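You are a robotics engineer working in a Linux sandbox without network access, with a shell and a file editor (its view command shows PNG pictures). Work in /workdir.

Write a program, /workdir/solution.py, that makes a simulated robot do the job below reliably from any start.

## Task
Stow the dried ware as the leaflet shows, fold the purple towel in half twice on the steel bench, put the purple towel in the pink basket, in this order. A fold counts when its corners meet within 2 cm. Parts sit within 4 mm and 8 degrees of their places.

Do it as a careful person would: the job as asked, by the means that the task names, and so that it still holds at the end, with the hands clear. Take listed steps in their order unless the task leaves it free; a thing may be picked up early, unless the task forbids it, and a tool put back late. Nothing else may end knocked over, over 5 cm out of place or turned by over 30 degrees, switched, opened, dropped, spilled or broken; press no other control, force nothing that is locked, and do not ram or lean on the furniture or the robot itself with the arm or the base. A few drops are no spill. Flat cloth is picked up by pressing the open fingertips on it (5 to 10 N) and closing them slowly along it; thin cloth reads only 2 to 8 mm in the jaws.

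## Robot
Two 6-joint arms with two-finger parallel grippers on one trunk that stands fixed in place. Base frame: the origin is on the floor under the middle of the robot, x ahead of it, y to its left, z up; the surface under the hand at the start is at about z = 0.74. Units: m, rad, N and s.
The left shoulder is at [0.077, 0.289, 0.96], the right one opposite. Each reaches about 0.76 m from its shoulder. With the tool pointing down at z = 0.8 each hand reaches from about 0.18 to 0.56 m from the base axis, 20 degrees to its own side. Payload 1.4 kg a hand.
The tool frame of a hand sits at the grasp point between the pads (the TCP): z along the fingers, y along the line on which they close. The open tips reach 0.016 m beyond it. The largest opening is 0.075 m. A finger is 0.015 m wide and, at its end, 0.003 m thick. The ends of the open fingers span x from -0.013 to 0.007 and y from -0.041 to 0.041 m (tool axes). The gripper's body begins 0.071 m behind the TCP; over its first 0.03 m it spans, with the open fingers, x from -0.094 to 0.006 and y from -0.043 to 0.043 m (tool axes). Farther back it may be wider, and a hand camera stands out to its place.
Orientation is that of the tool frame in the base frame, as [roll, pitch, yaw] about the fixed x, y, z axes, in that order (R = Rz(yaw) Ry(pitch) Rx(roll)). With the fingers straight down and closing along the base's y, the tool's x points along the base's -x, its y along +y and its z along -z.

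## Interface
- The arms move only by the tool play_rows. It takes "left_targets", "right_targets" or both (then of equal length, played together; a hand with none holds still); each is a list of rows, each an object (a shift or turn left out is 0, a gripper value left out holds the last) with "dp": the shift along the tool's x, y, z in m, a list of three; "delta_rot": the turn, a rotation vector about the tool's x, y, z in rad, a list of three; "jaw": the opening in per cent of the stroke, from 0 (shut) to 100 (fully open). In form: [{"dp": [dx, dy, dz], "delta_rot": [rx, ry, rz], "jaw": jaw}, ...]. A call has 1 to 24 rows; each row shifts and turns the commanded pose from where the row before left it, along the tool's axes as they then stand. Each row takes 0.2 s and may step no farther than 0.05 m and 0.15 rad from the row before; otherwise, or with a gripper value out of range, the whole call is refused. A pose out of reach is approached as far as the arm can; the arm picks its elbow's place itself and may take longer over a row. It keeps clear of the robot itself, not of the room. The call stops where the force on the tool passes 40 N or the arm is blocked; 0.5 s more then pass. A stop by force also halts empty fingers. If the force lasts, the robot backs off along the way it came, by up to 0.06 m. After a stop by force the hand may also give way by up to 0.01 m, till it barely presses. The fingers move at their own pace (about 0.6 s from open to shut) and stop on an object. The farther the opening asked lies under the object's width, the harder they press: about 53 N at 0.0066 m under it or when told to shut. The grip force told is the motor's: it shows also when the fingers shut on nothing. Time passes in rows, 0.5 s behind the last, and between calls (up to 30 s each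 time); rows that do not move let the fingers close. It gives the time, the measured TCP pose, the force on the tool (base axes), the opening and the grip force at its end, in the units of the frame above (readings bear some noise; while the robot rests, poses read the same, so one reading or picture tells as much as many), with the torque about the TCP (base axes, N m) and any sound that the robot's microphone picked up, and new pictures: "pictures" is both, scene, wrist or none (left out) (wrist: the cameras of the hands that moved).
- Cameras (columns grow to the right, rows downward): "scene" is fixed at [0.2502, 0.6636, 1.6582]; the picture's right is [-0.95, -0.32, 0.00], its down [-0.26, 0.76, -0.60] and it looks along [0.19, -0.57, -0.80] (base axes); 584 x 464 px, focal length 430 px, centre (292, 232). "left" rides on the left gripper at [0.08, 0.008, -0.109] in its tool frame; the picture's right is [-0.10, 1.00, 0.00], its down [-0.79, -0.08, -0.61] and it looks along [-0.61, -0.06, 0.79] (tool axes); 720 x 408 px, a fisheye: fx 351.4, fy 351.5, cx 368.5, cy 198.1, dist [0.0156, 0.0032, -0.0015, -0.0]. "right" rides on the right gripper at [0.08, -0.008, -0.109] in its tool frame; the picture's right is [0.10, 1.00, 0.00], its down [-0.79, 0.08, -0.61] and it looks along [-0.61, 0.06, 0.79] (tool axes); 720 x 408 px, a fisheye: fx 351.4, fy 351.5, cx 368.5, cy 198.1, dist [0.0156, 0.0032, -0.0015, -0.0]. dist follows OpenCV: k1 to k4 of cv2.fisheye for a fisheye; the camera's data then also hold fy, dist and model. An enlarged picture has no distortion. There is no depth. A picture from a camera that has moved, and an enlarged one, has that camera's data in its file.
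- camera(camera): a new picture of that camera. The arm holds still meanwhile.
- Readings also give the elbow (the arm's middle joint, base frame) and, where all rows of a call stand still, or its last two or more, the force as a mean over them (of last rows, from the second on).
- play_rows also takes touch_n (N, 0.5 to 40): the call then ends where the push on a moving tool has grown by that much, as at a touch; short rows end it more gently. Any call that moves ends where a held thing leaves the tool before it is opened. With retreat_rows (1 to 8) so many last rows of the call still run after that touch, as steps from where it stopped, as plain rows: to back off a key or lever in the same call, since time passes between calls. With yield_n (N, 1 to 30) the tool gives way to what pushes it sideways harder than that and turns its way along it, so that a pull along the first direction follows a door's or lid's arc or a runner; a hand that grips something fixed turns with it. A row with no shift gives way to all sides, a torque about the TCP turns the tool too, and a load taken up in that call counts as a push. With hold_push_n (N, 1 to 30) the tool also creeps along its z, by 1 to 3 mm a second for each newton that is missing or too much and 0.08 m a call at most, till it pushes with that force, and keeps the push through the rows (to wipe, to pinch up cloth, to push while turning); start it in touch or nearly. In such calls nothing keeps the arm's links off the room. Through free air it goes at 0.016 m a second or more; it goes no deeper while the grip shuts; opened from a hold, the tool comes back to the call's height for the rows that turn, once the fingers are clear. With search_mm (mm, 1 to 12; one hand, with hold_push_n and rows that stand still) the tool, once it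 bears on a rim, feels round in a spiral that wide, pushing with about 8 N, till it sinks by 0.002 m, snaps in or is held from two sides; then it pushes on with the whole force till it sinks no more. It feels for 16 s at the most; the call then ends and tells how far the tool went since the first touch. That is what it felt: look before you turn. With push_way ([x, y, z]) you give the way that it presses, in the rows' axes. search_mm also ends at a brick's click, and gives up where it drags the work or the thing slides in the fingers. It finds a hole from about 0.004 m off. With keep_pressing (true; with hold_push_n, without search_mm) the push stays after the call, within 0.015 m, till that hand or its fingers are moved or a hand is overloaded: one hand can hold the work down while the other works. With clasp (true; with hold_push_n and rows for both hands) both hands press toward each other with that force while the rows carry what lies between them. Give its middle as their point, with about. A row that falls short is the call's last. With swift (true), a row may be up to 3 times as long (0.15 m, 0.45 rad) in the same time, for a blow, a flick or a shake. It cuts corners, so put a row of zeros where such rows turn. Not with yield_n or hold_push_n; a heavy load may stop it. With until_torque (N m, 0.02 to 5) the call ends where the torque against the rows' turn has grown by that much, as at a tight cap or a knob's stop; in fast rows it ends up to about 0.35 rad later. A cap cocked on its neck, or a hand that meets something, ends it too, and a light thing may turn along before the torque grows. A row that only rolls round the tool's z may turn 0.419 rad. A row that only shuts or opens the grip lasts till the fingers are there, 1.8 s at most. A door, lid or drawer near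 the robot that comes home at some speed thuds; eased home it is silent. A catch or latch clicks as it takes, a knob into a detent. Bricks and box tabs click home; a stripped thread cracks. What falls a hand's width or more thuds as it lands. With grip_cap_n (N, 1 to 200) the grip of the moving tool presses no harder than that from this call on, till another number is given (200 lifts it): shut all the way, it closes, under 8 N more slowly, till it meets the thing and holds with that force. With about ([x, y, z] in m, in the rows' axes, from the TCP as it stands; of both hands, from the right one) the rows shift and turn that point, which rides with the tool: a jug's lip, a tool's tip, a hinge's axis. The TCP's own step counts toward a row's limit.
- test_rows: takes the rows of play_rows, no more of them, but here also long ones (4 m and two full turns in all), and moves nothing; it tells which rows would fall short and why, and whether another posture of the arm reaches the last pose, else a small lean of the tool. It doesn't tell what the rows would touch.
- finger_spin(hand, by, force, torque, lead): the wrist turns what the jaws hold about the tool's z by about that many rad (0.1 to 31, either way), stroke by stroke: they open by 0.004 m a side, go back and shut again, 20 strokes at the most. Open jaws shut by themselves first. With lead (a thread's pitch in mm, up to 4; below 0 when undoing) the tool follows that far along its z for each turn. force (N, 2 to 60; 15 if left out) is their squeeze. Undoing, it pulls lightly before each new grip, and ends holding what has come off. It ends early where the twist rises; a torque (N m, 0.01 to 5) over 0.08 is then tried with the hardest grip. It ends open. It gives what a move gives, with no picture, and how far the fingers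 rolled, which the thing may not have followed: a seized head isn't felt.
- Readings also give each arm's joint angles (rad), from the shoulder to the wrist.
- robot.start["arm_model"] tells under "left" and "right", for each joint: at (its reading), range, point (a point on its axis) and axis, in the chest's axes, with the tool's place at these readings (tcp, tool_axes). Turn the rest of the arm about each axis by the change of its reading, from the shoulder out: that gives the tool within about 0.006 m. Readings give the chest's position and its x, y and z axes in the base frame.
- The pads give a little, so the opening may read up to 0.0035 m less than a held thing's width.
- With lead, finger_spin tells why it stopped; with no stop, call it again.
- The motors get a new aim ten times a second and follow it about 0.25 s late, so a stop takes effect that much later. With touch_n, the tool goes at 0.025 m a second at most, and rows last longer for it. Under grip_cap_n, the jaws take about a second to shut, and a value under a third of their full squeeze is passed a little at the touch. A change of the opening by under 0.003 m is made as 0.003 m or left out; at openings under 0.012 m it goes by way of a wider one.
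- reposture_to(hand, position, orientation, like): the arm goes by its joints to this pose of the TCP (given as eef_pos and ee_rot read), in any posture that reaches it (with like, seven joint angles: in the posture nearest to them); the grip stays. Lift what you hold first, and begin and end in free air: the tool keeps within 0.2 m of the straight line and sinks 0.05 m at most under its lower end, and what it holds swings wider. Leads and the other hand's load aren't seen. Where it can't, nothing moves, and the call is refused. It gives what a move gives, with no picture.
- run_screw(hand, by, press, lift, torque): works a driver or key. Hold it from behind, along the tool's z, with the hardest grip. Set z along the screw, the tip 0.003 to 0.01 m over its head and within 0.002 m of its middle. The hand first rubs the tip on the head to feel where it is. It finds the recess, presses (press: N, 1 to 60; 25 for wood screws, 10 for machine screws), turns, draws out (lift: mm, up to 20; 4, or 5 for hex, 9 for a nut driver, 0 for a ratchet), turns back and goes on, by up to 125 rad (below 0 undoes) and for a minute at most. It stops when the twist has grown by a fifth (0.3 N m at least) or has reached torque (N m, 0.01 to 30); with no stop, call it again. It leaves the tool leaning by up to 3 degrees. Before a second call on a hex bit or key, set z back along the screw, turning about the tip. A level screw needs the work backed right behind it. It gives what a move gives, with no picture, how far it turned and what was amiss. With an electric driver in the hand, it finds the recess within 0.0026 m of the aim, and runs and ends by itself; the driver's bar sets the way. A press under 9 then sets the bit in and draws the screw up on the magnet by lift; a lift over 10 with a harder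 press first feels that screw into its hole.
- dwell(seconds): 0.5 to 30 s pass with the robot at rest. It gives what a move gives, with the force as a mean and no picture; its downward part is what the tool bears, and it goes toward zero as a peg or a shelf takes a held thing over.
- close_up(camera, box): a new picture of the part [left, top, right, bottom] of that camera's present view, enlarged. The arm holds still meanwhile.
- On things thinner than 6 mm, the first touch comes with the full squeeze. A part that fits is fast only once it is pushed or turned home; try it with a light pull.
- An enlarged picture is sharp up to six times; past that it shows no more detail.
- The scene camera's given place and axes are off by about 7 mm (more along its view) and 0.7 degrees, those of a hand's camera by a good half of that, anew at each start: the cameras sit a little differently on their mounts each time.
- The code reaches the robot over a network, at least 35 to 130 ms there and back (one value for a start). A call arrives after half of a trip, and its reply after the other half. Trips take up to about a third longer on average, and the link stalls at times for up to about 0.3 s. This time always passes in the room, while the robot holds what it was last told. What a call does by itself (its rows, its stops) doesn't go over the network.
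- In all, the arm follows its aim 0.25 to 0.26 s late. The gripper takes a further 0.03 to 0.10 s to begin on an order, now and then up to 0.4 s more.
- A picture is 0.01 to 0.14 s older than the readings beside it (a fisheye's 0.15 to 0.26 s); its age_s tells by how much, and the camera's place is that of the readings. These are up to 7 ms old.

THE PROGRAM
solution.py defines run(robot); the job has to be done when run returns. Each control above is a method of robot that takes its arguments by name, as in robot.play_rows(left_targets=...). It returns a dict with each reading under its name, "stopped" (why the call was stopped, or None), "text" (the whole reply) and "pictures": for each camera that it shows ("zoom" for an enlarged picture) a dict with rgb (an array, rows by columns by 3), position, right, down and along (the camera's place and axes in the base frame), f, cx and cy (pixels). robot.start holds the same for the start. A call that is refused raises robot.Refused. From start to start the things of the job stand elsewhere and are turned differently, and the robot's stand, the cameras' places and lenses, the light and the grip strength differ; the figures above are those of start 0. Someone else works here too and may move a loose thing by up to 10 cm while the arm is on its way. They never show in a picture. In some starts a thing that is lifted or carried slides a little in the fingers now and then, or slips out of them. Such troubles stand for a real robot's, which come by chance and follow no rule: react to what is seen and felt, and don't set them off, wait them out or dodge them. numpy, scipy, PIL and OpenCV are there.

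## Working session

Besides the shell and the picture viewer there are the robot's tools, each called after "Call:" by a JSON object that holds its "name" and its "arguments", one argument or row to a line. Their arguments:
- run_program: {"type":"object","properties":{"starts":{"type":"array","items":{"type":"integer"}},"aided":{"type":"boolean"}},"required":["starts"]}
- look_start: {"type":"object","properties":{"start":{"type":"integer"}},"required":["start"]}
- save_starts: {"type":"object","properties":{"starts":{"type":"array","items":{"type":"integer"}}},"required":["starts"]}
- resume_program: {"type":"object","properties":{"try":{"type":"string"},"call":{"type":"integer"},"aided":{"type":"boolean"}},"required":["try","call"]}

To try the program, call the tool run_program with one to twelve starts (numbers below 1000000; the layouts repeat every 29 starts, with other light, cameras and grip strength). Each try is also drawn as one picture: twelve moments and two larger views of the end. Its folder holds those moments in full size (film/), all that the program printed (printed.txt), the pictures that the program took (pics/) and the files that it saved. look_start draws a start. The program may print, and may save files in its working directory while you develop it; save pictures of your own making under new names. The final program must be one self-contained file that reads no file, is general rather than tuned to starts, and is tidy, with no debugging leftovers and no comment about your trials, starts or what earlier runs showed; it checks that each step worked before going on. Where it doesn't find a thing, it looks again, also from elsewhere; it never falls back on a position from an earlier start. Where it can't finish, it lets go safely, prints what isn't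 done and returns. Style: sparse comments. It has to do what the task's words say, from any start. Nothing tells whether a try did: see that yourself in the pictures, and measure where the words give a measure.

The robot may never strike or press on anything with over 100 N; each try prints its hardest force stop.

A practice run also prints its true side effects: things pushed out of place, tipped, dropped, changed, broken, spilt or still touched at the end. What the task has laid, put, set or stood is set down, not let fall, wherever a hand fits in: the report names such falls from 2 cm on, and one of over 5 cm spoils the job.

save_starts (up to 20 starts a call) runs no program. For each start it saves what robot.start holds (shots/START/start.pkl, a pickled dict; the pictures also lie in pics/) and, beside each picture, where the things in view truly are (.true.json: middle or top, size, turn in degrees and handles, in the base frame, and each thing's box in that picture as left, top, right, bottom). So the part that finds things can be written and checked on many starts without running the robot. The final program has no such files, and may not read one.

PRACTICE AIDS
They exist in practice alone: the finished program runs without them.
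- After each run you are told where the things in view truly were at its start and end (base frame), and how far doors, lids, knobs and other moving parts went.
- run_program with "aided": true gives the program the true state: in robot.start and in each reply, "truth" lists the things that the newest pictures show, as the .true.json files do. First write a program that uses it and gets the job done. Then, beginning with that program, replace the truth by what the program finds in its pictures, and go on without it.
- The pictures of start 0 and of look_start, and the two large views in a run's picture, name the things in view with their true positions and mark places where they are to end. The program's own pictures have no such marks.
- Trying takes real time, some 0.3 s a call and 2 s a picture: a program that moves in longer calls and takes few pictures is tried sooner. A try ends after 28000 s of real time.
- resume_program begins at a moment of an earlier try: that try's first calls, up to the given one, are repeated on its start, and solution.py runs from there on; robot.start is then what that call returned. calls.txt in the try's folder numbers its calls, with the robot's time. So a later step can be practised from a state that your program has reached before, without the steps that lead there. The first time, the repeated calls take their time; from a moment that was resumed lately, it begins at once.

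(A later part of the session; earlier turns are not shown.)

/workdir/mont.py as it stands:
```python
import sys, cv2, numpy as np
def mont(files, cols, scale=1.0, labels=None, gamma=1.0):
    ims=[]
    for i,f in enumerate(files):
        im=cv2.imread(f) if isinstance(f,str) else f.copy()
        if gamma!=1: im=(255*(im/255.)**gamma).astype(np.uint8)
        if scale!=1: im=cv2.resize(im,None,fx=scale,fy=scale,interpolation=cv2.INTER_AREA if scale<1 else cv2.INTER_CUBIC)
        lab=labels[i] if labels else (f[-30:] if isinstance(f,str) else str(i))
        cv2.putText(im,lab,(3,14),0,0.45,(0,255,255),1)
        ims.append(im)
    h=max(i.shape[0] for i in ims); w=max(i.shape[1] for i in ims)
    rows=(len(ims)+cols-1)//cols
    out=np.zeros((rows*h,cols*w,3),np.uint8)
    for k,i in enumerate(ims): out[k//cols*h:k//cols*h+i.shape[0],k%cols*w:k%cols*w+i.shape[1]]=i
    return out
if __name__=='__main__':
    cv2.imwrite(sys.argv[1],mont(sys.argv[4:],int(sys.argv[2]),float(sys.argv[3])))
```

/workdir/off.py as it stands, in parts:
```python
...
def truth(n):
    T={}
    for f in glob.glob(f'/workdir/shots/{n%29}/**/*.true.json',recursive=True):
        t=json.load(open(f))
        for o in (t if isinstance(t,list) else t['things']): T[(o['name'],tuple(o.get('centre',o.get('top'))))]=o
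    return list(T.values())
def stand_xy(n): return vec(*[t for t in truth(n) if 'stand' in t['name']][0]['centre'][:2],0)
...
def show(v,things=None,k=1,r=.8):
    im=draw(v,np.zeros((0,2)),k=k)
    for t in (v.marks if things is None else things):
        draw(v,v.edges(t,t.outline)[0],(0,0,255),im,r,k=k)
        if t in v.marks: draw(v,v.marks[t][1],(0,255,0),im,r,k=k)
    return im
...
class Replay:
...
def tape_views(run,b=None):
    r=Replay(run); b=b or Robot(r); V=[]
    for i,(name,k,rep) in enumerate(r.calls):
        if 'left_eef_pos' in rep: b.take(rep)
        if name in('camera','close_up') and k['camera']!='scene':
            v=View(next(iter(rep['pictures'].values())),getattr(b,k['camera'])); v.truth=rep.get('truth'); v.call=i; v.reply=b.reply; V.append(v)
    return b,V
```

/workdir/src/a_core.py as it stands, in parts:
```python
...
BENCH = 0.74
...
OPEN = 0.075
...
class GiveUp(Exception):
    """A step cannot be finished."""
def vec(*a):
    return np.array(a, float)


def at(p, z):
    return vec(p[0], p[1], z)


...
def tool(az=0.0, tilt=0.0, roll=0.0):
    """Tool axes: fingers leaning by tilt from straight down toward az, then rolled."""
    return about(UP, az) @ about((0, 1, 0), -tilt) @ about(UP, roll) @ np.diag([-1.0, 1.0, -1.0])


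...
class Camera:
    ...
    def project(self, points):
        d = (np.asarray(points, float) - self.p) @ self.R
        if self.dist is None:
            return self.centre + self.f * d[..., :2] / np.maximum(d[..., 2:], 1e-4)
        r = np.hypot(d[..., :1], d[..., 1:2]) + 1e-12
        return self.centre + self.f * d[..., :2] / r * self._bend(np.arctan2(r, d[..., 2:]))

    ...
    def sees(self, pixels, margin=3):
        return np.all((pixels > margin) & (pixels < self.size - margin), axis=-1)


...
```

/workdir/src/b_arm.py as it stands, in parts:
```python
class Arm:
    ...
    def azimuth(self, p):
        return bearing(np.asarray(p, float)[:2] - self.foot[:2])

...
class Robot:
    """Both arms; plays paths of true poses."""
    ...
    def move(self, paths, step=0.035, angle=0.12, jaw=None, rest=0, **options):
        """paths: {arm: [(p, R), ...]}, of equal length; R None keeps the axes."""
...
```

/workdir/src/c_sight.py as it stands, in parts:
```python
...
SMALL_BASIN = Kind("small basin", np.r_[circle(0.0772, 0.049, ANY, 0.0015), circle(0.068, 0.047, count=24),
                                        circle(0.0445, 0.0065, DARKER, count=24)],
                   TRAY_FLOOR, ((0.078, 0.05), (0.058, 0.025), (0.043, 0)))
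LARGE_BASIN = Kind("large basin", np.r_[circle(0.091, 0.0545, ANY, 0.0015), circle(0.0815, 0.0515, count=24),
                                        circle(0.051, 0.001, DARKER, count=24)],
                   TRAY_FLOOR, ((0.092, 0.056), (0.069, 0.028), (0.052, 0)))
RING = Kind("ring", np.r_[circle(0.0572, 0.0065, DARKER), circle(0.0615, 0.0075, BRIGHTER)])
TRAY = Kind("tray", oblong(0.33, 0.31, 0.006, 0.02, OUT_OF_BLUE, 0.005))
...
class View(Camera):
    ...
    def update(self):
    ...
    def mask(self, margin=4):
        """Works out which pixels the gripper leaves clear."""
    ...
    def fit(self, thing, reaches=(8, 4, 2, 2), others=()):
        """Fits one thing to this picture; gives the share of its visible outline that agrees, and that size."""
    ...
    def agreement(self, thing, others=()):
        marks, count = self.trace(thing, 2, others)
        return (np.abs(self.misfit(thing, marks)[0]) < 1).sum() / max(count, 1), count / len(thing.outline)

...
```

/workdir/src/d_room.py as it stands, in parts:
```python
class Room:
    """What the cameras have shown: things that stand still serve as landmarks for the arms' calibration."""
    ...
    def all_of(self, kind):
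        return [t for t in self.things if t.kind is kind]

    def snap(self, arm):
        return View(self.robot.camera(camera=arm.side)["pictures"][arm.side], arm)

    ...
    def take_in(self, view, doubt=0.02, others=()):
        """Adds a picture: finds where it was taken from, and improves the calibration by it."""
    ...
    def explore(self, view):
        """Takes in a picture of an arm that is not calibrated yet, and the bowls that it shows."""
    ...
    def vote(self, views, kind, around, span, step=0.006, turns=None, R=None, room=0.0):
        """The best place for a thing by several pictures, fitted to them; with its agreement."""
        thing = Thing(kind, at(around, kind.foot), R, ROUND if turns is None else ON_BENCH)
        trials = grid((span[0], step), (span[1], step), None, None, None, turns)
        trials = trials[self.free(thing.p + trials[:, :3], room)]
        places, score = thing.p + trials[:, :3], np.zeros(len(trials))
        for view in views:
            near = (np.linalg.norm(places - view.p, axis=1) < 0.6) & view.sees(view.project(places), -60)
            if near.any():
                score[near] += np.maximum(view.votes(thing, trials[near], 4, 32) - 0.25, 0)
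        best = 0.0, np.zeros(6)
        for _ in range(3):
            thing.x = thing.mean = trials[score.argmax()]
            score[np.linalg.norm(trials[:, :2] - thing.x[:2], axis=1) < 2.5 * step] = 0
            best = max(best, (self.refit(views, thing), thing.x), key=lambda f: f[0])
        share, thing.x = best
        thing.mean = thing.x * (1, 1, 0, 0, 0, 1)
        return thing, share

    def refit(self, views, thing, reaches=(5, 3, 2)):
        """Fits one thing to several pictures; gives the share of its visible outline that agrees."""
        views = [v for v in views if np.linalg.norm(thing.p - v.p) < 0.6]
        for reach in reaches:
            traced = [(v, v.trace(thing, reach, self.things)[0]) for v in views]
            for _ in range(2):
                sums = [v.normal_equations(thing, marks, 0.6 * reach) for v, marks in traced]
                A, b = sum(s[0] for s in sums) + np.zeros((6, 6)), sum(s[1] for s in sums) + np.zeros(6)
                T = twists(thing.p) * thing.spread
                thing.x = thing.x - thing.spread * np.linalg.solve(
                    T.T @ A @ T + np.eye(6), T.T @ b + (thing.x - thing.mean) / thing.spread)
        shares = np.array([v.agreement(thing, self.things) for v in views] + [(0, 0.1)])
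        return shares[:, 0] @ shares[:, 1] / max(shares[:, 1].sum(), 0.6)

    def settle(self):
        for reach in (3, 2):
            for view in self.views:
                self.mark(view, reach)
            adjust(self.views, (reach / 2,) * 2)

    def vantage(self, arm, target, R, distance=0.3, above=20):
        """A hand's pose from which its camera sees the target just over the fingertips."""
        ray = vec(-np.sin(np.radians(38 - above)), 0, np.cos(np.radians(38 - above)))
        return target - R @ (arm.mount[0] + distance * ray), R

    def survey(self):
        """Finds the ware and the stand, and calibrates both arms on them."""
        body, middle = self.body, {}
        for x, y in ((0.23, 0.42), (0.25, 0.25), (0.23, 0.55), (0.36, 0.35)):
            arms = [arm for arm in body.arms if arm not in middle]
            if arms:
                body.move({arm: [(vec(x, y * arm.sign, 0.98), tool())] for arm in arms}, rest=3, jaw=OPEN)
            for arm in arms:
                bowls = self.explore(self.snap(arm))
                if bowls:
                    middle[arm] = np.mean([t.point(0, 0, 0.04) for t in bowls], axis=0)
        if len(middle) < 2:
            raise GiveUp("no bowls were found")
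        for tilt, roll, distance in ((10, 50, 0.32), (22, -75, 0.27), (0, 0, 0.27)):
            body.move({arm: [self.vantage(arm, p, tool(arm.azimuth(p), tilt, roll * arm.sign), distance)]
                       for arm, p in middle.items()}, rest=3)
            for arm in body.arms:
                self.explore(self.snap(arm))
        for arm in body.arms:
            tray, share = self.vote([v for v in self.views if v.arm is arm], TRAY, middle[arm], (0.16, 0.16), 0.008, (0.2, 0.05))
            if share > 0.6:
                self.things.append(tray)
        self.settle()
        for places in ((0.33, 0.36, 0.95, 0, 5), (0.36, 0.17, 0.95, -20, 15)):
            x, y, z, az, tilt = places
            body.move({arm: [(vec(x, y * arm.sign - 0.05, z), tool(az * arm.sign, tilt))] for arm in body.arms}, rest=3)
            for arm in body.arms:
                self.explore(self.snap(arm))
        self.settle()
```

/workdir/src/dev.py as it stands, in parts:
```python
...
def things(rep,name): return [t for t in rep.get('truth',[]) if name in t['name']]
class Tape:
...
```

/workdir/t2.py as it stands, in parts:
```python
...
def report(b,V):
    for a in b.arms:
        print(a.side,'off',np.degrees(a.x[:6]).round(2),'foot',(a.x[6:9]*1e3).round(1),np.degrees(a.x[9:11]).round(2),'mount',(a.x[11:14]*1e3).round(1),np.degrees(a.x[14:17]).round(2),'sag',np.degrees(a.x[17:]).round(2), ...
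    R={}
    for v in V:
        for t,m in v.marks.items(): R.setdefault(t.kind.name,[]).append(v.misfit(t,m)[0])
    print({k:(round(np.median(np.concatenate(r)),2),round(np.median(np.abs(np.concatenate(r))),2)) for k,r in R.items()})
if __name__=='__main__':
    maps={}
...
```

Call:
{"name": "run_program", "arguments": {
  "starts": [0,1,3,21],
  "aided": true
}}

```text
start 0: the program ran to its end; ended at 141 s after 88 calls; force stops 0; side effects: none; picture: runs/009_start0/film.png
truly, at the start (base frame, m): ware stand middle [0.595, -0.131, 0.881], turned -90.0 degrees; large nesting basin middle [0.422, -0.582, 0.773], turned -90.0 degrees; small nesting basin middle [0.265, -0.445, 0.77], turned -90.0 degrees; blue-rimmed rice bowl middle [0.35, 0.26, 0.771], turned -90.0 degrees; blue-rimmed rice bowl middle [0.239, 0.361, 0.771], turned -90.0 degrees; blue-rimmed rice bowl middle [0.239, 0.159, 0.771], turned -90.0 degrees; blue-rimmed rice bowl middle [0.461, 0.361, 0.771], turned -90.0 degrees; blue-rimmed rice bowl middle [0.461, 0.159, 0.771], turned -90.0 degrees; blue-rimmed rice bowl middle [0.24, -0.618, 0.771], turned -90.0 degrees; short ladle middle [0.579, -0.52, 0.753], turned -90.0 degrees; short ladle middle [0.635, -0.56, 0.753], turned 90.0 degrees; short ladle middle [0.691, -0.52, 0.753], turned -90.0 degrees; purple towel middle [0.312, -0.138, 0.755], its own corners [[0.365, -0.178, 0.741], [0.337, -0.082, 0.741], [0.228, -0.046, 0.742], [0.27, -0.294, 0.745]], 45% lying open; steel bench top [0.57, -0.33, 0.74], turned -90.0 degrees; ware basket top [0.621, 0.234, 0.744], turned -90.0 degrees; blue draining tray middle [0.35, -0.52, 0.745], turned -90.0 degrees
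truly, at the end (base frame, m): ware stand middle [0.595, -0.131, 0.881], turned -90.0 degrees; large nesting basin middle [0.422, -0.582, 0.773], turned -90.0 degrees; small nesting basin middle [0.265, -0.445, 0.77], turned -90.0 degrees; blue-rimmed rice bowl middle [0.35, 0.26, 0.771], turned -90.0 degrees; blue-rimmed rice bowl middle [0.239, 0.361, 0.771], turned -90.0 degrees; blue-rimmed rice bowl middle [0.239, 0.159, 0.771], turned -90.0 degrees; blue-rimmed rice bowl middle [0.461, 0.361, 0.771], turned -90.0 degrees; blue-rimmed rice bowl middle [0.461, 0.159, 0.771], turned -90.0 degrees; blue-rimmed rice bowl middle [0.24, -0.618, 0.771], turned -90.0 degrees; short ladle middle [0.579, -0.52, 0.753], turned -90.0 degrees; short ladle middle [0.635, -0.56, 0.753], turned 90.0 degrees; short ladle middle [0.691, -0.52, 0.753], turned -90.0 degrees; purple towel middle [0.312, -0.138, 0.755], its own corners [[0.365, -0.178, 0.741], [0.337, -0.082, 0.741], [0.228, -0.046, 0.742], [0.27, -0.294, 0.745]], 45% lying open; steel bench top [0.57, -0.33, 0.74], turned -90.0 degrees; ware basket top [0.621, 0.234, 0.744], turned -90.0 degrees; blue draining tray middle [0.35, -0.52, 0.745], turned -90.0 degrees

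start 1: the program ran to its end; ended at 142 s after 87 calls; force stops 0; side effects: none; picture: runs/009_start1/film.png
truly, at the start (base frame, m): ware stand middle [0.645, -0.081, 0.881], turned -90.0 degrees; large nesting basin middle [0.472, -0.532, 0.773], turned -90.0 degrees; small nesting basin middle [0.315, -0.395, 0.77], turned -90.0 degrees; blue-rimmed rice bowl middle [0.4, 0.31, 0.771], turned -90.0 degrees; blue-rimmed rice bowl middle [0.289, 0.411, 0.771], turned -90.0 degrees; blue-rimmed rice bowl middle [0.289, 0.209, 0.771], turned -90.0 degrees; blue-rimmed rice bowl middle [0.511, 0.411, 0.771], turned -90.0 degrees; blue-rimmed rice bowl middle [0.511, 0.209, 0.771], turned -90.0 degrees; blue-rimmed rice bowl middle [0.29, -0.568, 0.771], turned -90.0 degrees; short ladle middle [0.629, -0.47, 0.753], turned -90.0 degrees; short ladle middle [0.685, -0.51, 0.753], turned 90.0 degrees; short ladle middle [0.741, -0.47, 0.753], turned -90.0 degrees; purple towel middle [0.362, -0.088, 0.755], its own corners [[0.415, -0.128, 0.741], [0.387, -0.032, 0.741], [0.278, 0.004, 0.742], [0.32, -0.244, 0.745]], 45% lying open; steel bench top [0.62, -0.28, 0.74], turned -90.0 degrees; ware basket top [0.685, 0.272, 0.744], turned -93.0 degrees; blue draining tray middle [0.4, -0.47, 0.745], turned -90.0 degrees
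truly, at the end (base frame, m): ware stand middle [0.645, -0.081, 0.881], turned -90.0 degrees; large nesting basin middle [0.472, -0.532, 0.773], turned -90.0 degrees; small nesting basin middle [0.315, -0.395, 0.77], turned -90.0 degrees; blue-rimmed rice bowl middle [0.4, 0.31, 0.771], turned -90.0 degrees; blue-rimmed rice bowl middle [0.289, 0.411, 0.771], turned -90.0 degrees; blue-rimmed rice bowl middle [0.289, 0.209, 0.771], turned -90.0 degrees; blue-rimmed rice bowl middle [0.511, 0.411, 0.771], turned -90.0 degrees; blue-rimmed rice bowl middle [0.511, 0.209, 0.771], turned -90.0 degrees; blue-rimmed rice bowl middle [0.29, -0.568, 0.771], turned -90.0 degrees; short ladle middle [0.629, -0.47, 0.753], turned -90.0 degrees; short ladle middle [0.685, -0.51, 0.753], turned 90.0 degrees; short ladle middle [0.741, -0.47, 0.753], turned -90.0 degrees; purple towel middle [0.362, -0.088, 0.755], its own corners [[0.415, -0.128, 0.741], [0.387, -0.032, 0.741], [0.278, 0.004, 0.742], [0.32, -0.244, 0.745]], 45% lying open; steel bench top [0.62, -0.28, 0.74], turned -90.0 degrees; ware basket top [0.685, 0.272, 0.744], turned -93.0 degrees; blue draining tray middle [0.4, -0.47, 0.745], turned -90.0 degrees

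start 3: the program ran to its end; ended at 135 s after 84 calls; force stops 0; side effects: none; picture: runs/009_start3/film.png
truly, at the start (base frame, m): ware stand middle [0.645, -0.08, 0.881], turned -90.0 degrees; large nesting basin middle [0.472, -0.532, 0.773], turned -90.0 degrees; small nesting basin middle [0.315, -0.395, 0.77], turned -90.0 degrees; blue-rimmed rice bowl middle [0.4, 0.31, 0.771], turned -90.0 degrees; blue-rimmed rice bowl middle [0.289, 0.411, 0.771], turned -90.0 degrees; blue-rimmed rice bowl middle [0.289, 0.209, 0.771], turned -90.0 degrees; blue-rimmed rice bowl middle [0.511, 0.411, 0.771], turned -90.0 degrees; blue-rimmed rice bowl middle [0.511, 0.209, 0.771], turned -90.0 degrees; blue-rimmed rice bowl middle [0.29, -0.568, 0.771], turned -90.0 degrees; short ladle middle [0.634, -0.463, 0.753], turned -91.0 degrees; short ladle middle [0.689, -0.505, 0.753], turned 89.0 degrees; short ladle middle [0.746, -0.465, 0.753], turned -91.0 degrees; purple towel middle [0.362, -0.087, 0.755], its own corners [[0.415, -0.127, 0.741], [0.387, -0.031, 0.741], [0.278, 0.004, 0.742], [0.32, -0.244, 0.745]], 45% lying open; steel bench top [0.62, -0.28, 0.74], turned -90.0 degrees; ware basket top [0.671, 0.284, 0.744], turned -90.0 degrees; blue draining tray middle [0.4, 0.31, 0.745], turned -90.0 degrees
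truly, at the end (base frame, m): ware stand middle [0.645, -0.08, 0.881], turned -90.0 degrees; large nesting basin middle [0.472, -0.532, 0.773], turned -90.0 degrees; small nesting basin middle [0.315, -0.395, 0.77], turned -90.0 degrees; blue-rimmed rice bowl middle [0.4, 0.31, 0.771], turned -90.0 degrees; blue-rimmed rice bowl middle [0.289, 0.411, 0.771], turned -90.0 degrees; blue-rimmed rice bowl middle [0.289, 0.209, 0.771], turned -90.0 degrees; blue-rimmed rice bowl middle [0.511, 0.411, 0.771], turned -90.0 degrees; blue-rimmed rice bowl middle [0.511, 0.209, 0.771], turned -90.0 degrees; blue-rimmed rice bowl middle [0.29, -0.568, 0.771], turned -90.0 degrees; short ladle middle [0.634, -0.463, 0.753], turned -91.0 degrees; short ladle middle [0.689, -0.505, 0.753], turned 89.0 degrees; short ladle middle [0.746, -0.465, 0.753], turned -91.0 degrees; purple towel middle [0.362, -0.087, 0.755], its own corners [[0.415, -0.127, 0.741], [0.387, -0.031, 0.741], [0.278, 0.004, 0.742], [0.32, -0.244, 0.745]], 45% lying open; steel bench top [0.62, -0.28, 0.74], turned -90.0 degrees; ware basket top [0.671, 0.284, 0.744], turned -90.0 degrees; blue draining tray middle [0.4, -0.47, 0.745], turned -90.0 degrees

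start 21: the program ran to its end; ended at 133 s after 85 calls; force stops 0; side effects: none; picture: runs/009_start21/film.png
truly, at the start (base frame, m): ware stand middle [0.645, -0.13, 0.881], turned -90.0 degrees; large nesting basin middle [0.472, -0.582, 0.773], turned -90.0 degrees; small nesting basin middle [0.315, -0.445, 0.77], turned -90.0 degrees; blue-rimmed rice bowl middle [0.4, 0.26, 0.771], turned -90.0 degrees; blue-rimmed rice bowl middle [0.289, 0.361, 0.771], turned -90.0 degrees; blue-rimmed rice bowl middle [0.289, 0.159, 0.771], turned -90.0 degrees; blue-rimmed rice bowl middle [0.511, 0.361, 0.771], turned -90.0 degrees; blue-rimmed rice bowl middle [0.511, 0.159, 0.771], turned -90.0 degrees; blue-rimmed rice bowl middle [0.29, -0.618, 0.771], turned -90.0 degrees; short ladle middle [0.629, -0.519, 0.753], turned -90.0 degrees; short ladle middle [0.685, -0.56, 0.753], turned 90.0 degrees; short ladle middle [0.741, -0.519, 0.753], turned -90.0 degrees; purple towel middle [0.362, -0.137, 0.755], its own corners [[0.415, -0.177, 0.741], [0.387, -0.081, 0.741], [0.278, -0.046, 0.742], [0.32, -0.294, 0.745]], 45% lying open; steel bench top [0.62, -0.33, 0.74], turned -90.0 degrees; liner pad middle [0.566, 0.588, 0.994], turned -90.0 degrees; blue draining tray middle [0.4, 0.26, 0.745], turned -90.0 degrees
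truly, at the end (base frame, m): ware stand middle [0.645, -0.13, 0.881], turned -90.0 degrees; large nesting basin middle [0.472, -0.582, 0.773], turned -90.0 degrees; small nesting basin middle [0.315, -0.445, 0.77], turned -90.0 degrees; blue-rimmed rice bowl middle [0.4, 0.26, 0.771], turned -90.0 degrees; blue-rimmed rice bowl middle [0.289, 0.361, 0.771], turned -90.0 degrees; blue-rimmed rice bowl middle [0.289, 0.159, 0.771], turned -90.0 degrees; blue-rimmed rice bowl middle [0.511, 0.361, 0.771], turned -90.0 degrees; blue-rimmed rice bowl middle [0.511, 0.159, 0.771], turned -90.0 degrees; blue-rimmed rice bowl middle [0.29, -0.618, 0.771], turned -90.0 degrees; short ladle middle [0.629, -0.519, 0.753], turned -90.0 degrees; short ladle middle [0.685, -0.56, 0.753], turned 90.0 degrees; short ladle middle [0.741, -0.519, 0.753], turned -90.0 degrees; purple towel middle [0.362, -0.137, 0.755], its own corners [[0.415, -0.177, 0.741], [0.387, -0.081, 0.741], [0.278, -0.046, 0.742], [0.32, -0.294, 0.745]], 45% lying open; steel bench top [0.62, -0.33, 0.74], turned -90.0 degrees; ware basket top [0.671, 0.234, 0.744], turned -90.0 degrees; blue draining tray middle [0.4, -0.52, 0.745], turned -90.0 degrees
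```

```bash
cd /workdir; for s in 0 1 3 21; do head -6 runs/009_start$s/log.txt; grep -c skip runs/009_start$s/log.txt; grep STOP runs/009_start$s/log.txt; done; python3 - <<'E'
from off import *
seen={}
for n in range(29):
    S=stand_xy(n)
    for t in truth(n):
        if not any(k in t['name'] for k in('bowl','basin','ladle','towel','ware')):
            c=vec(*t.get('centre',t.get('top')))-S; seen.setdefault(t['name'],set()).add((tuple(np.round(c,2).tolist()),tuple(t['size'])))
for k,v in seen.items(): print(k,len(v),list(v)[:4])
f=sorted(glob.glob('runs/009_start0/pics/*_[lr]*t.png'))[2:14]
cv2.imwrite('v/a.png',mont(f,4,0.55,gamma=.7))
E
```

```text
left off [ 0.11 -0.33 -1.31  0.33 -1.61 -3.53] foot [-7.4  3.  -2.4] [ 0.14 -0.72] mount [2.8 0.7 1.8] [-0.06  0.2   0.38] sag [0.07 0.14 0.47]
right off [-0.33 -1.51  0.31  2.59 -1.28  4.63] foot [ 8.1 -2.9 -3.8] [-0.01 -0.83] mount [1.3 0.9 1.7] [ 0.05  0.14 -0.14] sag [0.1  0.21 0.84]
l:fbbbbbt r:fb l:fbbbbt r:fb l:fbbbbbt r:fb l:fbbbbbt r:fb l:fbbbbbt r:fbt l:fbbbt r:fbbbbt
[('bowl', 235, 363), ('bowl', 233, 160), ('bowl', 458, 361), ('bowl', 346, 260), ('bowl', 232, -616), ('bowl', 456, 158), ('tray', 345, 259)]
4.501044534 26.3
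skip left [0.5292 0.0223 0.9108] 20 0
6
left off [ 0.18 -0.38 -0.56  2.76  0.79  0.31] foot [-0.3 -0.3 -0.8] [ 0.07 -0.46] mount [-4.8  0.9  3.8] [-0.09  0.07  0.36] sag [0.05 0.16 0.47]
right off [ 0.13 -1.12 -0.41  3.08  0.35  1.92] foot [ 1.9  0.8 -2.9] [-0.12 -0.45] mount [ 0.5  2.8 -1.5] [0.08 0.31 0.03] sag [0.07 0.15 0.67]
l:fbbbbt r:fb l:fbbbbt r:fb l:fbbbbbt r:fb l:fbbbbbt r:fb l:fbbbbbt r:fbb l:fbbbbt r:fbbbbbt
[('bowl', 500, 412), ('bowl', 277, 209), ('bowl', 277, 411), ('bowl', 389, 310), ('bowl', 280, -568), ('bowl', 500, 209), ('tray', 389, 310)]
4.934621797 26.4
skip left [0.5763 0.0656 0.911 ] 20 0
7
left off [-0.27 -0.35 -0.49  1.79 -0.82 -2.93] foot [ 7.7  1.4 -1.1] [ 0.26 -0.98] mount [ 4.7 -2.8 -2.9] [ 0.13 -0.   -0.18] sag [0.07 0.15 0.43]
right off [ 0.26 -1.15 -0.65 -2.49  0.17 -3.7 ] foot [-8.6  0.2  0.5] [ 0.03 -0.49] mount [-2.4 -4.1  6. ] [-0.14 -0.01  0.15] sag [0.09 0.15 0.66]
l:fbbbb r:fb l:fbbbbb r:fb l:fbbbbb r:fb l:fbbbbb r:fb l:fbbbbb r:fbb l:fbbbb r:fbbbbb
[('bowl', 289, 414), ('bowl', 290, 211), ('bowl', 401, 313), ('bowl', 294, -569), ('bowl', 512, 415), ('bowl', 513, 212)]
3.920484197 25.2
skip left [0.5763 0.0661 0.911 ] 20 0
8
left off [-0.01  0.21  0.01  0.81  1.65 -0.58] foot [ 9.3 -0.7  5.1] [-0.23 -0.72] mount [0.5 2.7 1.3] [-0.29  0.09 -0.05] sag [0.09 0.25 0.85]
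right off [ 0.69 -0.17 -0.88 -3.72 -0.46  0.89] foot [-11.2   1.6   0.9] [-0.09 -0.95] mount [ 2.6  1.  -1.4] [-0.25  0.27  0.05] sag [0.06 0.16 0.69]
l:fbbbbt r:fbb r:fbbbbbt r:fb l:fbbbbbt r:fb l:fbbbbbt r:fb l:fbbbbbt r:fb l:fbbbbbt r:fbbt l:fbbbt r:fbbbbbt
[('bowl', 289, 165), ('bowl', 286, 367), ('bowl', 398, 268), ('bowl', 301, -611), ('bowl', 508, 371), ('bowl', 510, 168), ('tray', 398, 267)]
5.754615015000001 30.8
skip left [0.5776 0.0206 0.9108] 20 0
9
steel bench 1 [((-0.03, -0.2, 0.74), (1.58, 0.83))]
blue draining tray 3 [((-0.25, 0.39, 0.74), (0.32, 0.34, 0.011)), ((-0.24, 0.39, 0.74), (0.32, 0.34, 0.011)), ((-0.24, -0.39, 0.74), (0.32, 0.34, 0.011))]
liner pad 1 [((-0.08, 0.72, 0.99), (0.056, 0.056, 0.02))]
```

View /workdir/v/a.png

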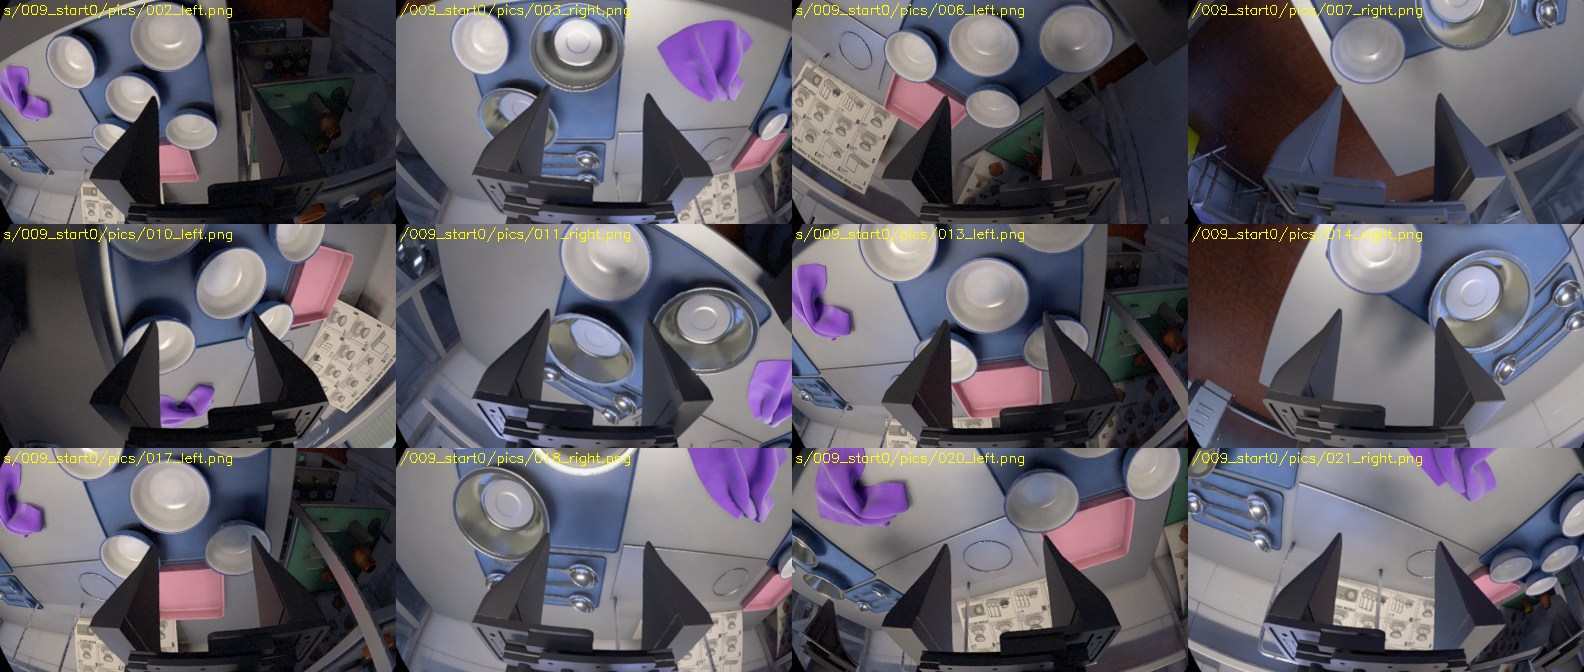

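```bash
cd /workdir
cat > t4.py <<'E'
from off import *
ims=[]
for s in (0,3):
    r=Replay(f'009_start{s}'); b=Robot(r); room=Room(b)
    ov=room.vote
    def vote(views,*a,**k):
        t,sh=ov(views,*a,**k); print(s,t.p-stand_xy(s),np.degrees(t.x[5]),sh,[np.round(v.agreement(t,room.things),2) for v in views])
        if sh<.6: ims.extend(show(v,[t],r=1.5) for v in views[:3])
        return t,sh
    room.vote=vote; room.survey()
cv2.imwrite('v/a.png',mont(ims,3,.7))
E
python3 t4.py
```

```text
0 [-0.2444  0.3905  0.7413] 0.04000712569565532 0.7899461400359066 [array([0.87, 0.51]), array([0.89, 0.24]), array([0.96, 0.32]), array([0.67, 0.32])]
0 [-0.2071 -0.386   0.7405] -0.6440956002123878 0.374841168996188 [array([0.42, 0.74]), array([0.3 , 0.27]), array([0.39, 0.59]), array([0.42, 0.42])]
3 [-0.2519  0.3942  0.7406] 0.10238248705488874 0.5063291139240507 [array([0.47, 0.58]), array([0.78, 0.36]), array([0.52, 0.36]), array([0.41, 0.3 ])]
3 [-0.2317 -0.3959  0.7408] -0.8707894813708297 0.5100896860986547 [array([0.45, 0.78]), array([0.36, 0.3 ]), array([0.62, 0.68]), array([0.63, 0.55])]
```

View /workdir/v/a.png

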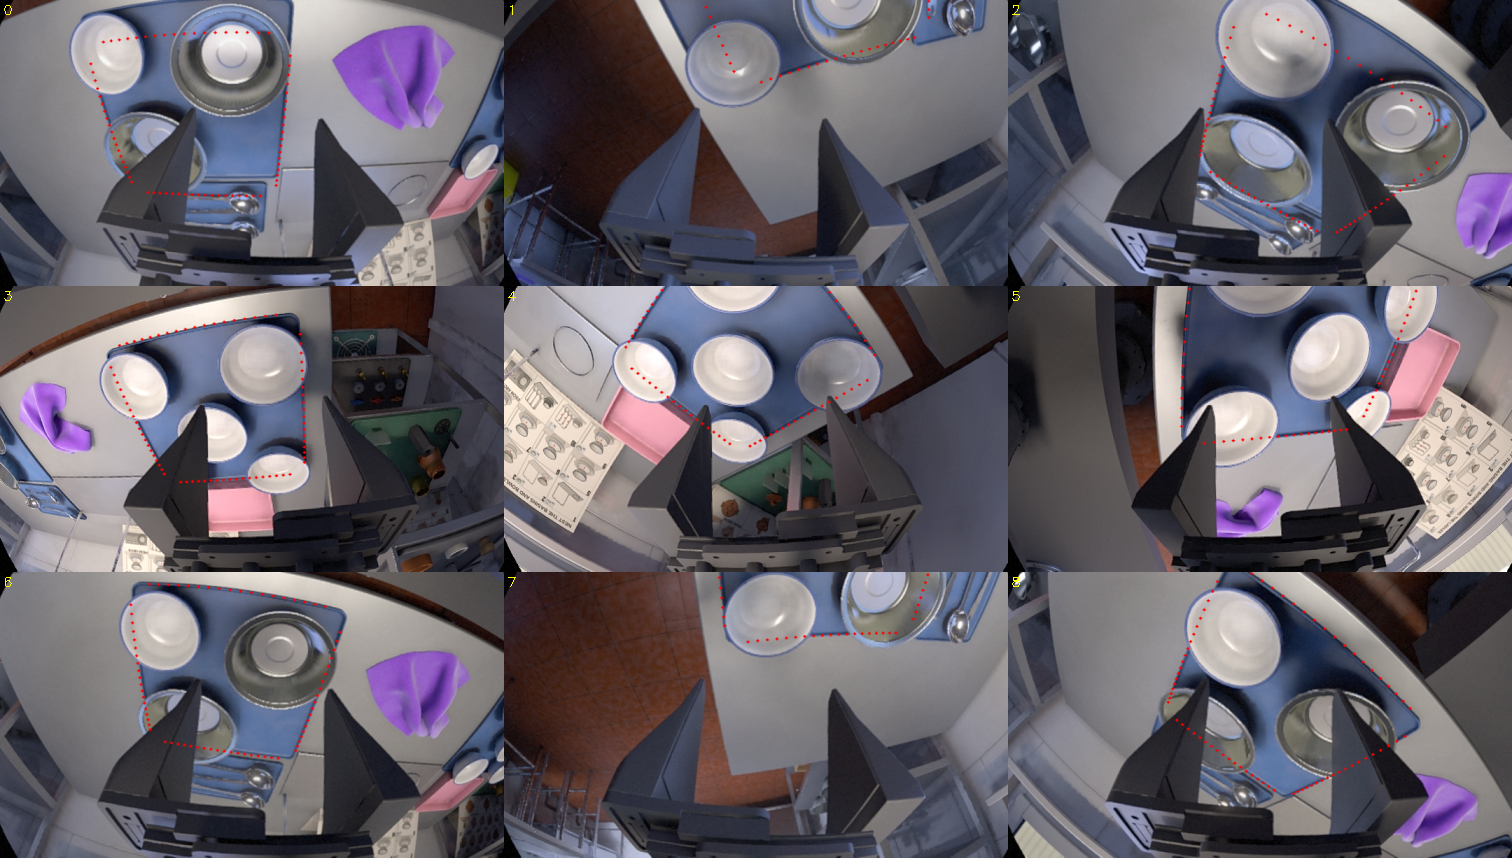

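```bash
cd /workdir; python3 - <<'E'
s=open('src/d_room.py').read()
s=s.replace('''            near = (np.linalg.norm(places - view.p, axis=1) < 0.6) & view.sees(view.project(places), -60)
''','''            near = np.linalg.norm(places - view.p, axis=1) < 0.6
            near &= view.sees(view.project(places), -1000 * np.abs(kind.outline[:, :2]).max())
''')
s=s.replace("def refit(self, views, thing, reaches=(5, 3, 2))","def refit(self, views, thing, reaches=(10, 6, 3, 2))")
a=s.index('    def survey')
s=s[:a]+'''    def seek(self, kind, around, span, least, views=None, **search):
        """Adds a thing if the pictures so far show it clearly."""
        thing, share = self.vote(views or self.views, kind, around, span, **search)
        if share < least:
            return None
        self.things.append(thing)
        self.settle()
        return thing

    def ware_middle(self, arm):
        places = [t.p for t in self.things if t.kind.discs and t.p[1] * arm.sign > 0]
        return at(np.mean(places, axis=0), BENCH + 0.04) if places else None

    def tour(self, poses):
        self.body.move({arm: [pose] for arm, pose in poses.items()}, rest=3, jaw=OPEN)
        for arm in poses:
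            self.explore(self.snap(arm))

    def survey(self):
        """Finds the ware, the trays and the stand, and calibrates both arms on them."""
        left, right = arms = self.body.arms
        for places in (((0.25, 0.24), (0.22, -0.46)), ((0.3, 0.33), (0.2, -0.58)), ((0.3, 0.15), (0.3, -0.35))):
            poses = {arm: (at(p, 0.98), tool()) for arm, p in zip(arms, places) if self.ware_middle(arm) is None}
            if poses:
                self.tour(poses)
        if any(self.ware_middle(arm) is None for arm in arms):
            raise GiveUp("no bowls were found")
        for tilt, roll, distance in ((22, -75, 0.29), (8, 35, 0.33), (20, -20, 0.3)):
            middles = {arm: self.ware_middle(arm) for arm in arms}
            self.tour({arm: self.vantage(arm, p, tool(arm.azimuth(p), tilt, roll * arm.sign), distance)
                       for arm, p in middles.items()})
            for kind in (LARGE_BASIN, SMALL_BASIN):
                if not self.all_of(kind):
                    self.seek(kind, (0.38, -0.1), (0.24, 0.66), 0.55, room=0.12)
        for arm in arms:
            self.seek(TRAY, self.ware_middle(arm), (0.12, 0.12), 0.6, [v for v in self.views if v.arm is arm],
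                      step=0.008, turns=(0.2, 0.05))
        middle = (self.ware_middle(left)[1] + self.ware_middle(right)[1]) / 2
        self.tour({arm: (vec(0.37, middle + 0.17 * arm.sign, 0.96), tool(-20 * arm.sign, 15)) for arm in arms})
        self.seek(RING, (0.6, middle), (0.15, 0.3), 0.5, room=0.12)
'''
open('src/d_room.py','w').write(s)
E
cat > t4.py <<'E'
from off import *
from t2 import report
def build(s):
    b,V=tape_views(f'009_start{s}'); room=Room(b); n=13 if s==21 else 12; S=stand_xy(s)
    for i,v in enumerate(V[:n]):
        v.update(); room.explore(v)
        if i==n-9:
            for k in (LARGE_BASIN,SMALL_BASIN):
                t,sh=room.vote(room.views,k,(.38,-.1),(.24,.66),room=.12); print(k.name,t.p-S,round(sh,2)); room.things.append(t); room.settle()
        if i==n-5:
            for a in b.arms:
                t,sh=room.vote([v for v in room.views if v.arm is a],TRAY,room.ware_middle(a),(.12,.12),step=.008,turns=(.2,.05)); print('tray',t.p-S,round(sh,2)); room.things.append(t); room.settle()
    t,sh=room.vote(room.views,RING,(.6,-.1),(.15,.3),room=.12); print('ring',t.p-S,round(sh,2)); room.things.append(t); room.settle()
    report(b,room.views); room.fixed=99; out=''
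    for v in V[n:]:
        if v.zoom>1.1: continue
        v.update(); v.mask(); p,R=v.p,v.R; tcp=v.hand[0]; room.take_in(v,.03); v.maps={}
        out+=' %s%d:%.1f'%(v.arm.side[0],len(v.marks),np.linalg.norm(v.hand[0]-tcp)*1e3)
    print(out); room.settle(); report(b,room.views)
    print([(t.kind.name[0],*np.round((t.p-S)[:2]*1e3).astype(int).tolist()) for t in room.things])
    return b,room,V
if __name__=='__main__':
    for s in (0,1,3,21):
        b,room,V=build(s)
        for v in V: v.image=None; v.maps={}
        pickle.dump(([a.x for a in b.arms],[(v.x,[(room.things.index(t),m) for t,m in v.marks.items() if t in room.things]) for v in V],[(t.kind.name,t.p,t.R) for t in room.things]),open(f'runs/009_start{s}/fit.pkl','wb'))
E
python3 t4.py
```

```text
large basin [-0.1878 -0.4502  0.7441] 0.54
small basin [-0.3444 -0.3098  0.744 ] 0.77
tray [-0.2435  0.3892  0.7415] 0.8
tray [-0.2608 -0.3833  0.7397] 0.87
ring [-0.0043  0.1258  0.7405] 0.82
left off [-0.18 -0.31 -1.23  0.19 -1.58 -3.57] foot [-7.6  3.  -1.2] [ 0.25 -0.65] mount [2.9 0.7 1.8] [-0.06  0.19  0.37] sag [0.07 0.15 0.47] slack [0.09 0.03 0.04 0.09 0.06 0.07]
right off [-0.29 -0.65  0.46  2.22 -1.1   4.5 ] foot [ 7.9 -3.1  1.1] [ 0.19 -0.89] mount [1.5 0.7 1.8] [ 0.    0.02 -0.19] sag [0.09 0.21 0.75] slack [0.09 0.03 0.03 0.09 0.07 0.04]
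{'fingers': (np.float64(0.0), np.float64(0.16)), 'bowl': (np.float64(0.1), np.float64(0.18)), 'tray': (np.float64(-0.14), np.float64(0.21)), 'ring': (np.float64(0.07), np.float64(0.41)), 'large basin': (np.float64(-0.14), np.float64(0.33)), 'small basin': (np.float64(-0.06), np.float64(0.48))}
 l5:2.9 l4:0.7 l4:2.2 l3:1.3 l3:2.5 l4:0.7 l0:0.1 l1:0.7 l1:0.7 l2:0.9 r5:3.2 r1:2.0 r0:0.1 r2:2.7 r4:3.3 r1:3.6 r5:2.0 r0:0.0 r0:0.0 r0:0.0 r1:0.9 r2:0.6 r0:0.1 r2:0.8 r2:0.6 r0:0.2
left off [-0.48 -0.29 -0.55 -0.13 -1.45 -3.59] foot [-8.5  2.6 -0.2] [ 0.18 -0.74] mount [3.  1.  1.8] [0.04 0.14 0.46] sag [0.07 0.09 0.19] slack [0.09 0.04 0.05 0.11 0.06 0.08]
right off [-0.16 -0.8   0.09  2.91 -0.99  4.42] foot [ 8.7 -2.9 -2.4] [ 0.24 -1.13] mount [1.4 0.6 1.7] [-0.02  0.08 -0.23] sag [0.12 0.17 0.39] slack [0.07 0.03 0.05 0.12 0.05 0.06]
{'fingers': (np.float64(0.01), np.float64(0.16)), 'bowl': (np.float64(0.1), np.float64(0.21)), 'tray': (np.float64(-0.13), np.float64(0.22)), 'ring': (np.float64(0.01), np.float64(0.41)), 'large basin': (np.float64(-0.18), np.float64(0.4)), 'small basin': (np.float64(-0.04), np.float64(0.47))}
[('b', -362, 496), ('b', -362, 294), ('b', -139, 496), ('b', -251, 395), ('b', -361, -484), ('b', -140, 294), ('l', -180, -448), ('s', -336, -311), ('t', -251, 394), ('t', -251, -386), ('r', -5, 127)]
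large basin [-0.1802 -0.4544  0.7443] 0.45
small basin [-0.3323 -0.3184  0.7439] 0.61
tray [-0.2563  0.3928  0.7412] 0.89
tray [-0.2589 -0.3908  0.7397] 0.78
ring [-0.0105  0.1234  0.7404] 0.83
left off [ 0.29 -0.41 -0.61  2.84  0.83  0.35] foot [-0.5  0.5 -0.6] [ 0.1 -0.4] mount [-4.8  1.   3.8] [-0.07  0.07  0.38] sag [0.06 0.17 0.47] slack [0.09 0.03 0.02 0.1  0.07 0.03]
right off [ 0.18 -0.98 -0.06  2.78  0.45  1.96] foot [ 2.5 -0.4 -0.1] [ 0.09 -0.29] mount [ 0.7  2.8 -1.4] [0.06 0.21 0.02] sag [0.08 0.15 0.66] slack [0.08 0.05 0.04 0.09 0.06 0.07]
{'fingers': (np.float64(0.01), np.float64(0.16)), 'bowl': (np.float64(0.05), np.float64(0.16)), 'tray': (np.float64(-0.03), np.float64(0.19)), 'large basin': (np.float64(-0.18), np.float64(0.4)), 'small basin': (np.float64(-0.18), np.float64(0.48)), 'ring': (np.float64(0.03), np.float64(0.44))}
 l5:2.7 l4:0.8 l3:2.1 l3:1.1 l3:2.6 l4:1.1 l0:0.0 l2:1.0 l3:0.7 l4:1.3 r2:2.5 r1:0.9 r2:0.9 r4:2.6 r2:1.5 r4:1.3 r0:0.0 r0:0.0 r0:0.0 r1:1.5 r2:0.6 r0:0.0 r1:0.8 r2:1.1 r0:0.1
left off [ 0.04 -0.22 -0.04  2.75  1.13  0.51] foot [-2.3 -0.2 -0.8] [-0.14 -0.69] mount [-4.8  1.4  3.8] [0.04 0.07 0.49] sag [0.06 0.09 0.25] slack [0.1  0.05 0.05 0.08 0.05 0.07]
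right off [ 0.33 -0.93 -0.23  3.12  0.29  1.56] foot [ 4.3 -0.1 -2.7] [ 0.05 -0.42] mount [ 0.6  3.  -1.6] [0.12 0.3  0.08] sag [0.07 0.12 0.48] slack [0.07 0.04 0.03 0.06 0.04 0.07]
{'fingers': (np.float64(0.02), np.float64(0.15)), 'bowl': (np.float64(0.08), np.float64(0.19)), 'tray': (np.float64(-0.07), np.float64(0.18)), 'large basin': (np.float64(-0.22), np.float64(0.45)), 'small basin': (np.float64(-0.16), np.float64(0.47)), 'ring': (np.float64(0.03), np.float64(0.45))}
[('b', -148, 495), ('b', -369, 292), ('b', -371, 494), ('b', -259, 393), ('b', -362, -485), ('b', -147, 293), ('l', -181, -448), ('s', -338, -312), ('t', -258, 392), ('t', -253, -387), ('r', -11, 128)]
large basin [-0.1626 -0.4737  0.7439] 0.48
small basin [-0.3141 -0.3284  0.744 ] 0.56
tray [-0.2533  0.3935  0.7412] 0.49
tray [-0.2335 -0.3952  0.7409] 0.9
ring [0.0037 0.1274 0.7404] 0.86
left off [-0.14 -0.16 -0.55  1.79 -0.78 -2.87] foot [ 7.4  1.  -1.1] [ 0.23 -1.02] mount [ 4.7 -2.9 -2.9] [ 0.1  -0.01 -0.22] sag [0.07 0.16 0.41] slack [0.1  0.02 0.02 0.12 0.08 0.04]
right off [ 0.7  -1.19 -0.23 -2.75  0.26 -3.29] foot [-7.8 -0.3  3. ] [ 0.06 -0.34] mount [-2.2 -4.   6.1] [-0.1  -0.14  0.19] sag [0.11 0.16 0.71] slack [0.06 0.05 0.03 0.09 0.05 0.05]
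{'fingers': (np.float64(0.0), np.float64(0.16)), 'bowl': (np.float64(0.08), np.float64(0.17)), 'tray': (np.float64(-0.15), np.float64(0.21)), 'large basin': (np.float64(-0.17), np.float64(0.59)), 'small basin': (np.float64(-0.03), np.float64(0.65)), 'ring': (np.float64(0.01), np.float64(0.41))}
 l5:2.7 l4:0.9 l5:2.1 l4:1.2 l3:2.3 l3:1.1 l1:0.2 l2:0.4 l4:1.8 l4:1.7 r2:4.3 r1:2.3 r2:0.6 r4:1.8 r3:1.8 r5:2.0 r0:0.1 r0:0.0 r1:2.1 r1:0.9 r2:0.5 r0:0.1 r2:1.5 r2:0.5
left off [-1.12  0.04 -0.34  1.99 -0.94 -3.14] foot [ 3.1 -0.8 -2.4] [ 0.35 -1.12] mount [ 4.9 -3.  -3.1] [ 0.07 -0.03 -0.24] sag [0.06 0.08 0.21] slack [0.13 0.04 0.04 0.08 0.07 0.08]
right off [ 1.08 -1.05 -0.18 -2.8   0.21 -3.86] foot [-3.6  0.7  1.2] [ 0.13 -0.4 ] mount [-2.4 -4.1  5.9] [-0.14 -0.03  0.15] sag [0.08 0.13 0.36] slack [0.07 0.04 0.03 0.07 0.06 0.07]
{'fingers': (np.float64(0.01), np.float64(0.17)), 'bowl': (np.float64(0.1), np.float64(0.19)), 'tray': (np.float64(-0.12), np.float64(0.22)), 'large basin': (np.float64(-0.2), np.float64(0.49)), 'small basin': (np.float64(-0.17), np.float64(0.44)), 'ring': (np.float64(0.01), np.float64(0.42))}
[('b', -362, 495), ('b', -358, 292), ('b', -249, 395), ('b', -342, -485), ('b', -139, 499), ('b', -136, 296), ('l', -162, -446), ('s', -320, -312), ('t', -249, 394), ('t', -234, -385), ('r', 2, 133)]
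large basin [-0.2102 -0.4303  0.744 ] 0.34
small basin [-0.3484 -0.3006  0.7439] 0.32
tray [-0.2584  0.3938  0.7413] 0.82
tray [-0.2458 -0.3747  0.74  ] 0.29
ring [-0.0117  0.1255  0.7399] 0.8
left off [ 0.79  0.52  0.09  0.41  1.61 -0.84] foot [-1.5  0.3  6.7] [ 0.04 -0.84] mount [0.7 2.6 1. ] [-0.3   0.03 -0.08] sag [0.1  0.28 0.81] slack [0.11 0.04 0.09 0.18 0.18 0.07]
right off [ 0.7  -0.96 -0.52 -1.41 -0.28  0.97] foot [ 1.   0.4 -1.8] [0.48 0.29] mount [ 2.5  1.1 -1.4] [-0.23  0.33  0.05] sag [0.08 0.2  0.86] slack [0.05 0.02 0.03 0.09 0.07 0.05]
{'fingers': (np.float64(0.04), np.float64(0.23)), 'bowl': (np.float64(0.05), np.float64(0.21)), 'tray': (np.float64(-0.08), np.float64(0.2)), 'ring': (np.float64(0.13), np.float64(0.39)), 'large basin': (np.float64(0.02), np.float64(0.91)), 'small basin': (np.float64(0.15), np.float64(0.43))}
 r3:4.2 l2:9.6 l2:5.2 l4:0.9 l3:1.8 l3:1.6 l4:1.9 l1:0.3 l2:1.4 l2:1.1 r0:0.9 r0:0.2 r0:0.2 r2:3.9 r2:3.7 r2:2.7 r0:0.4 r0:0.0 r0:0.0 r1:3.0 r2:1.6 r0:0.1 r1:0.9 r1:1.5
left off [ 0.28  0.36 -0.14  2.39  1.44 -0.85] foot [4.  3.1 0.2] [ 0.19 -0.79] mount [-1.5  1.   2.7] [-0.15 -0.12  0.16] sag [0.05 0.06 0.28] slack [0.07 0.04 0.05 0.07 0.05 0.07]
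right off [ 0.71 -1.67  0.87 -4.02 -0.65  1.11] foot [-6.4 -2.1 -1.7] [ 0.07 -0.78] mount [ 2.7  1.1 -1.3] [-0.22  0.25  0.07] sag [0.03 0.24 0.47] slack [0.06 0.03 0.05 0.12 0.08 0.05]
{'fingers': (np.float64(0.05), np.float64(0.21)), 'bowl': (np.float64(0.04), np.float64(0.23)), 'tray': (np.float64(-0.12), np.float64(0.22)), 'ring': (np.float64(0.11), np.float64(0.49)), 'large basin': (np.float64(-0.02), np.float64(0.65)), 'small basin': (np.float64(-0.05), np.float64(0.42))}
[('b', -362, 295), ('b', -363, 498), ('b', -251, 397), ('b', -353, -473), ('b', -140, 498), ('b', -139, 296), ('l', -185, -433), ('s', -335, -308), ('t', -251, 396), ('t', -236, -382), ('r', -4, 130)]
```

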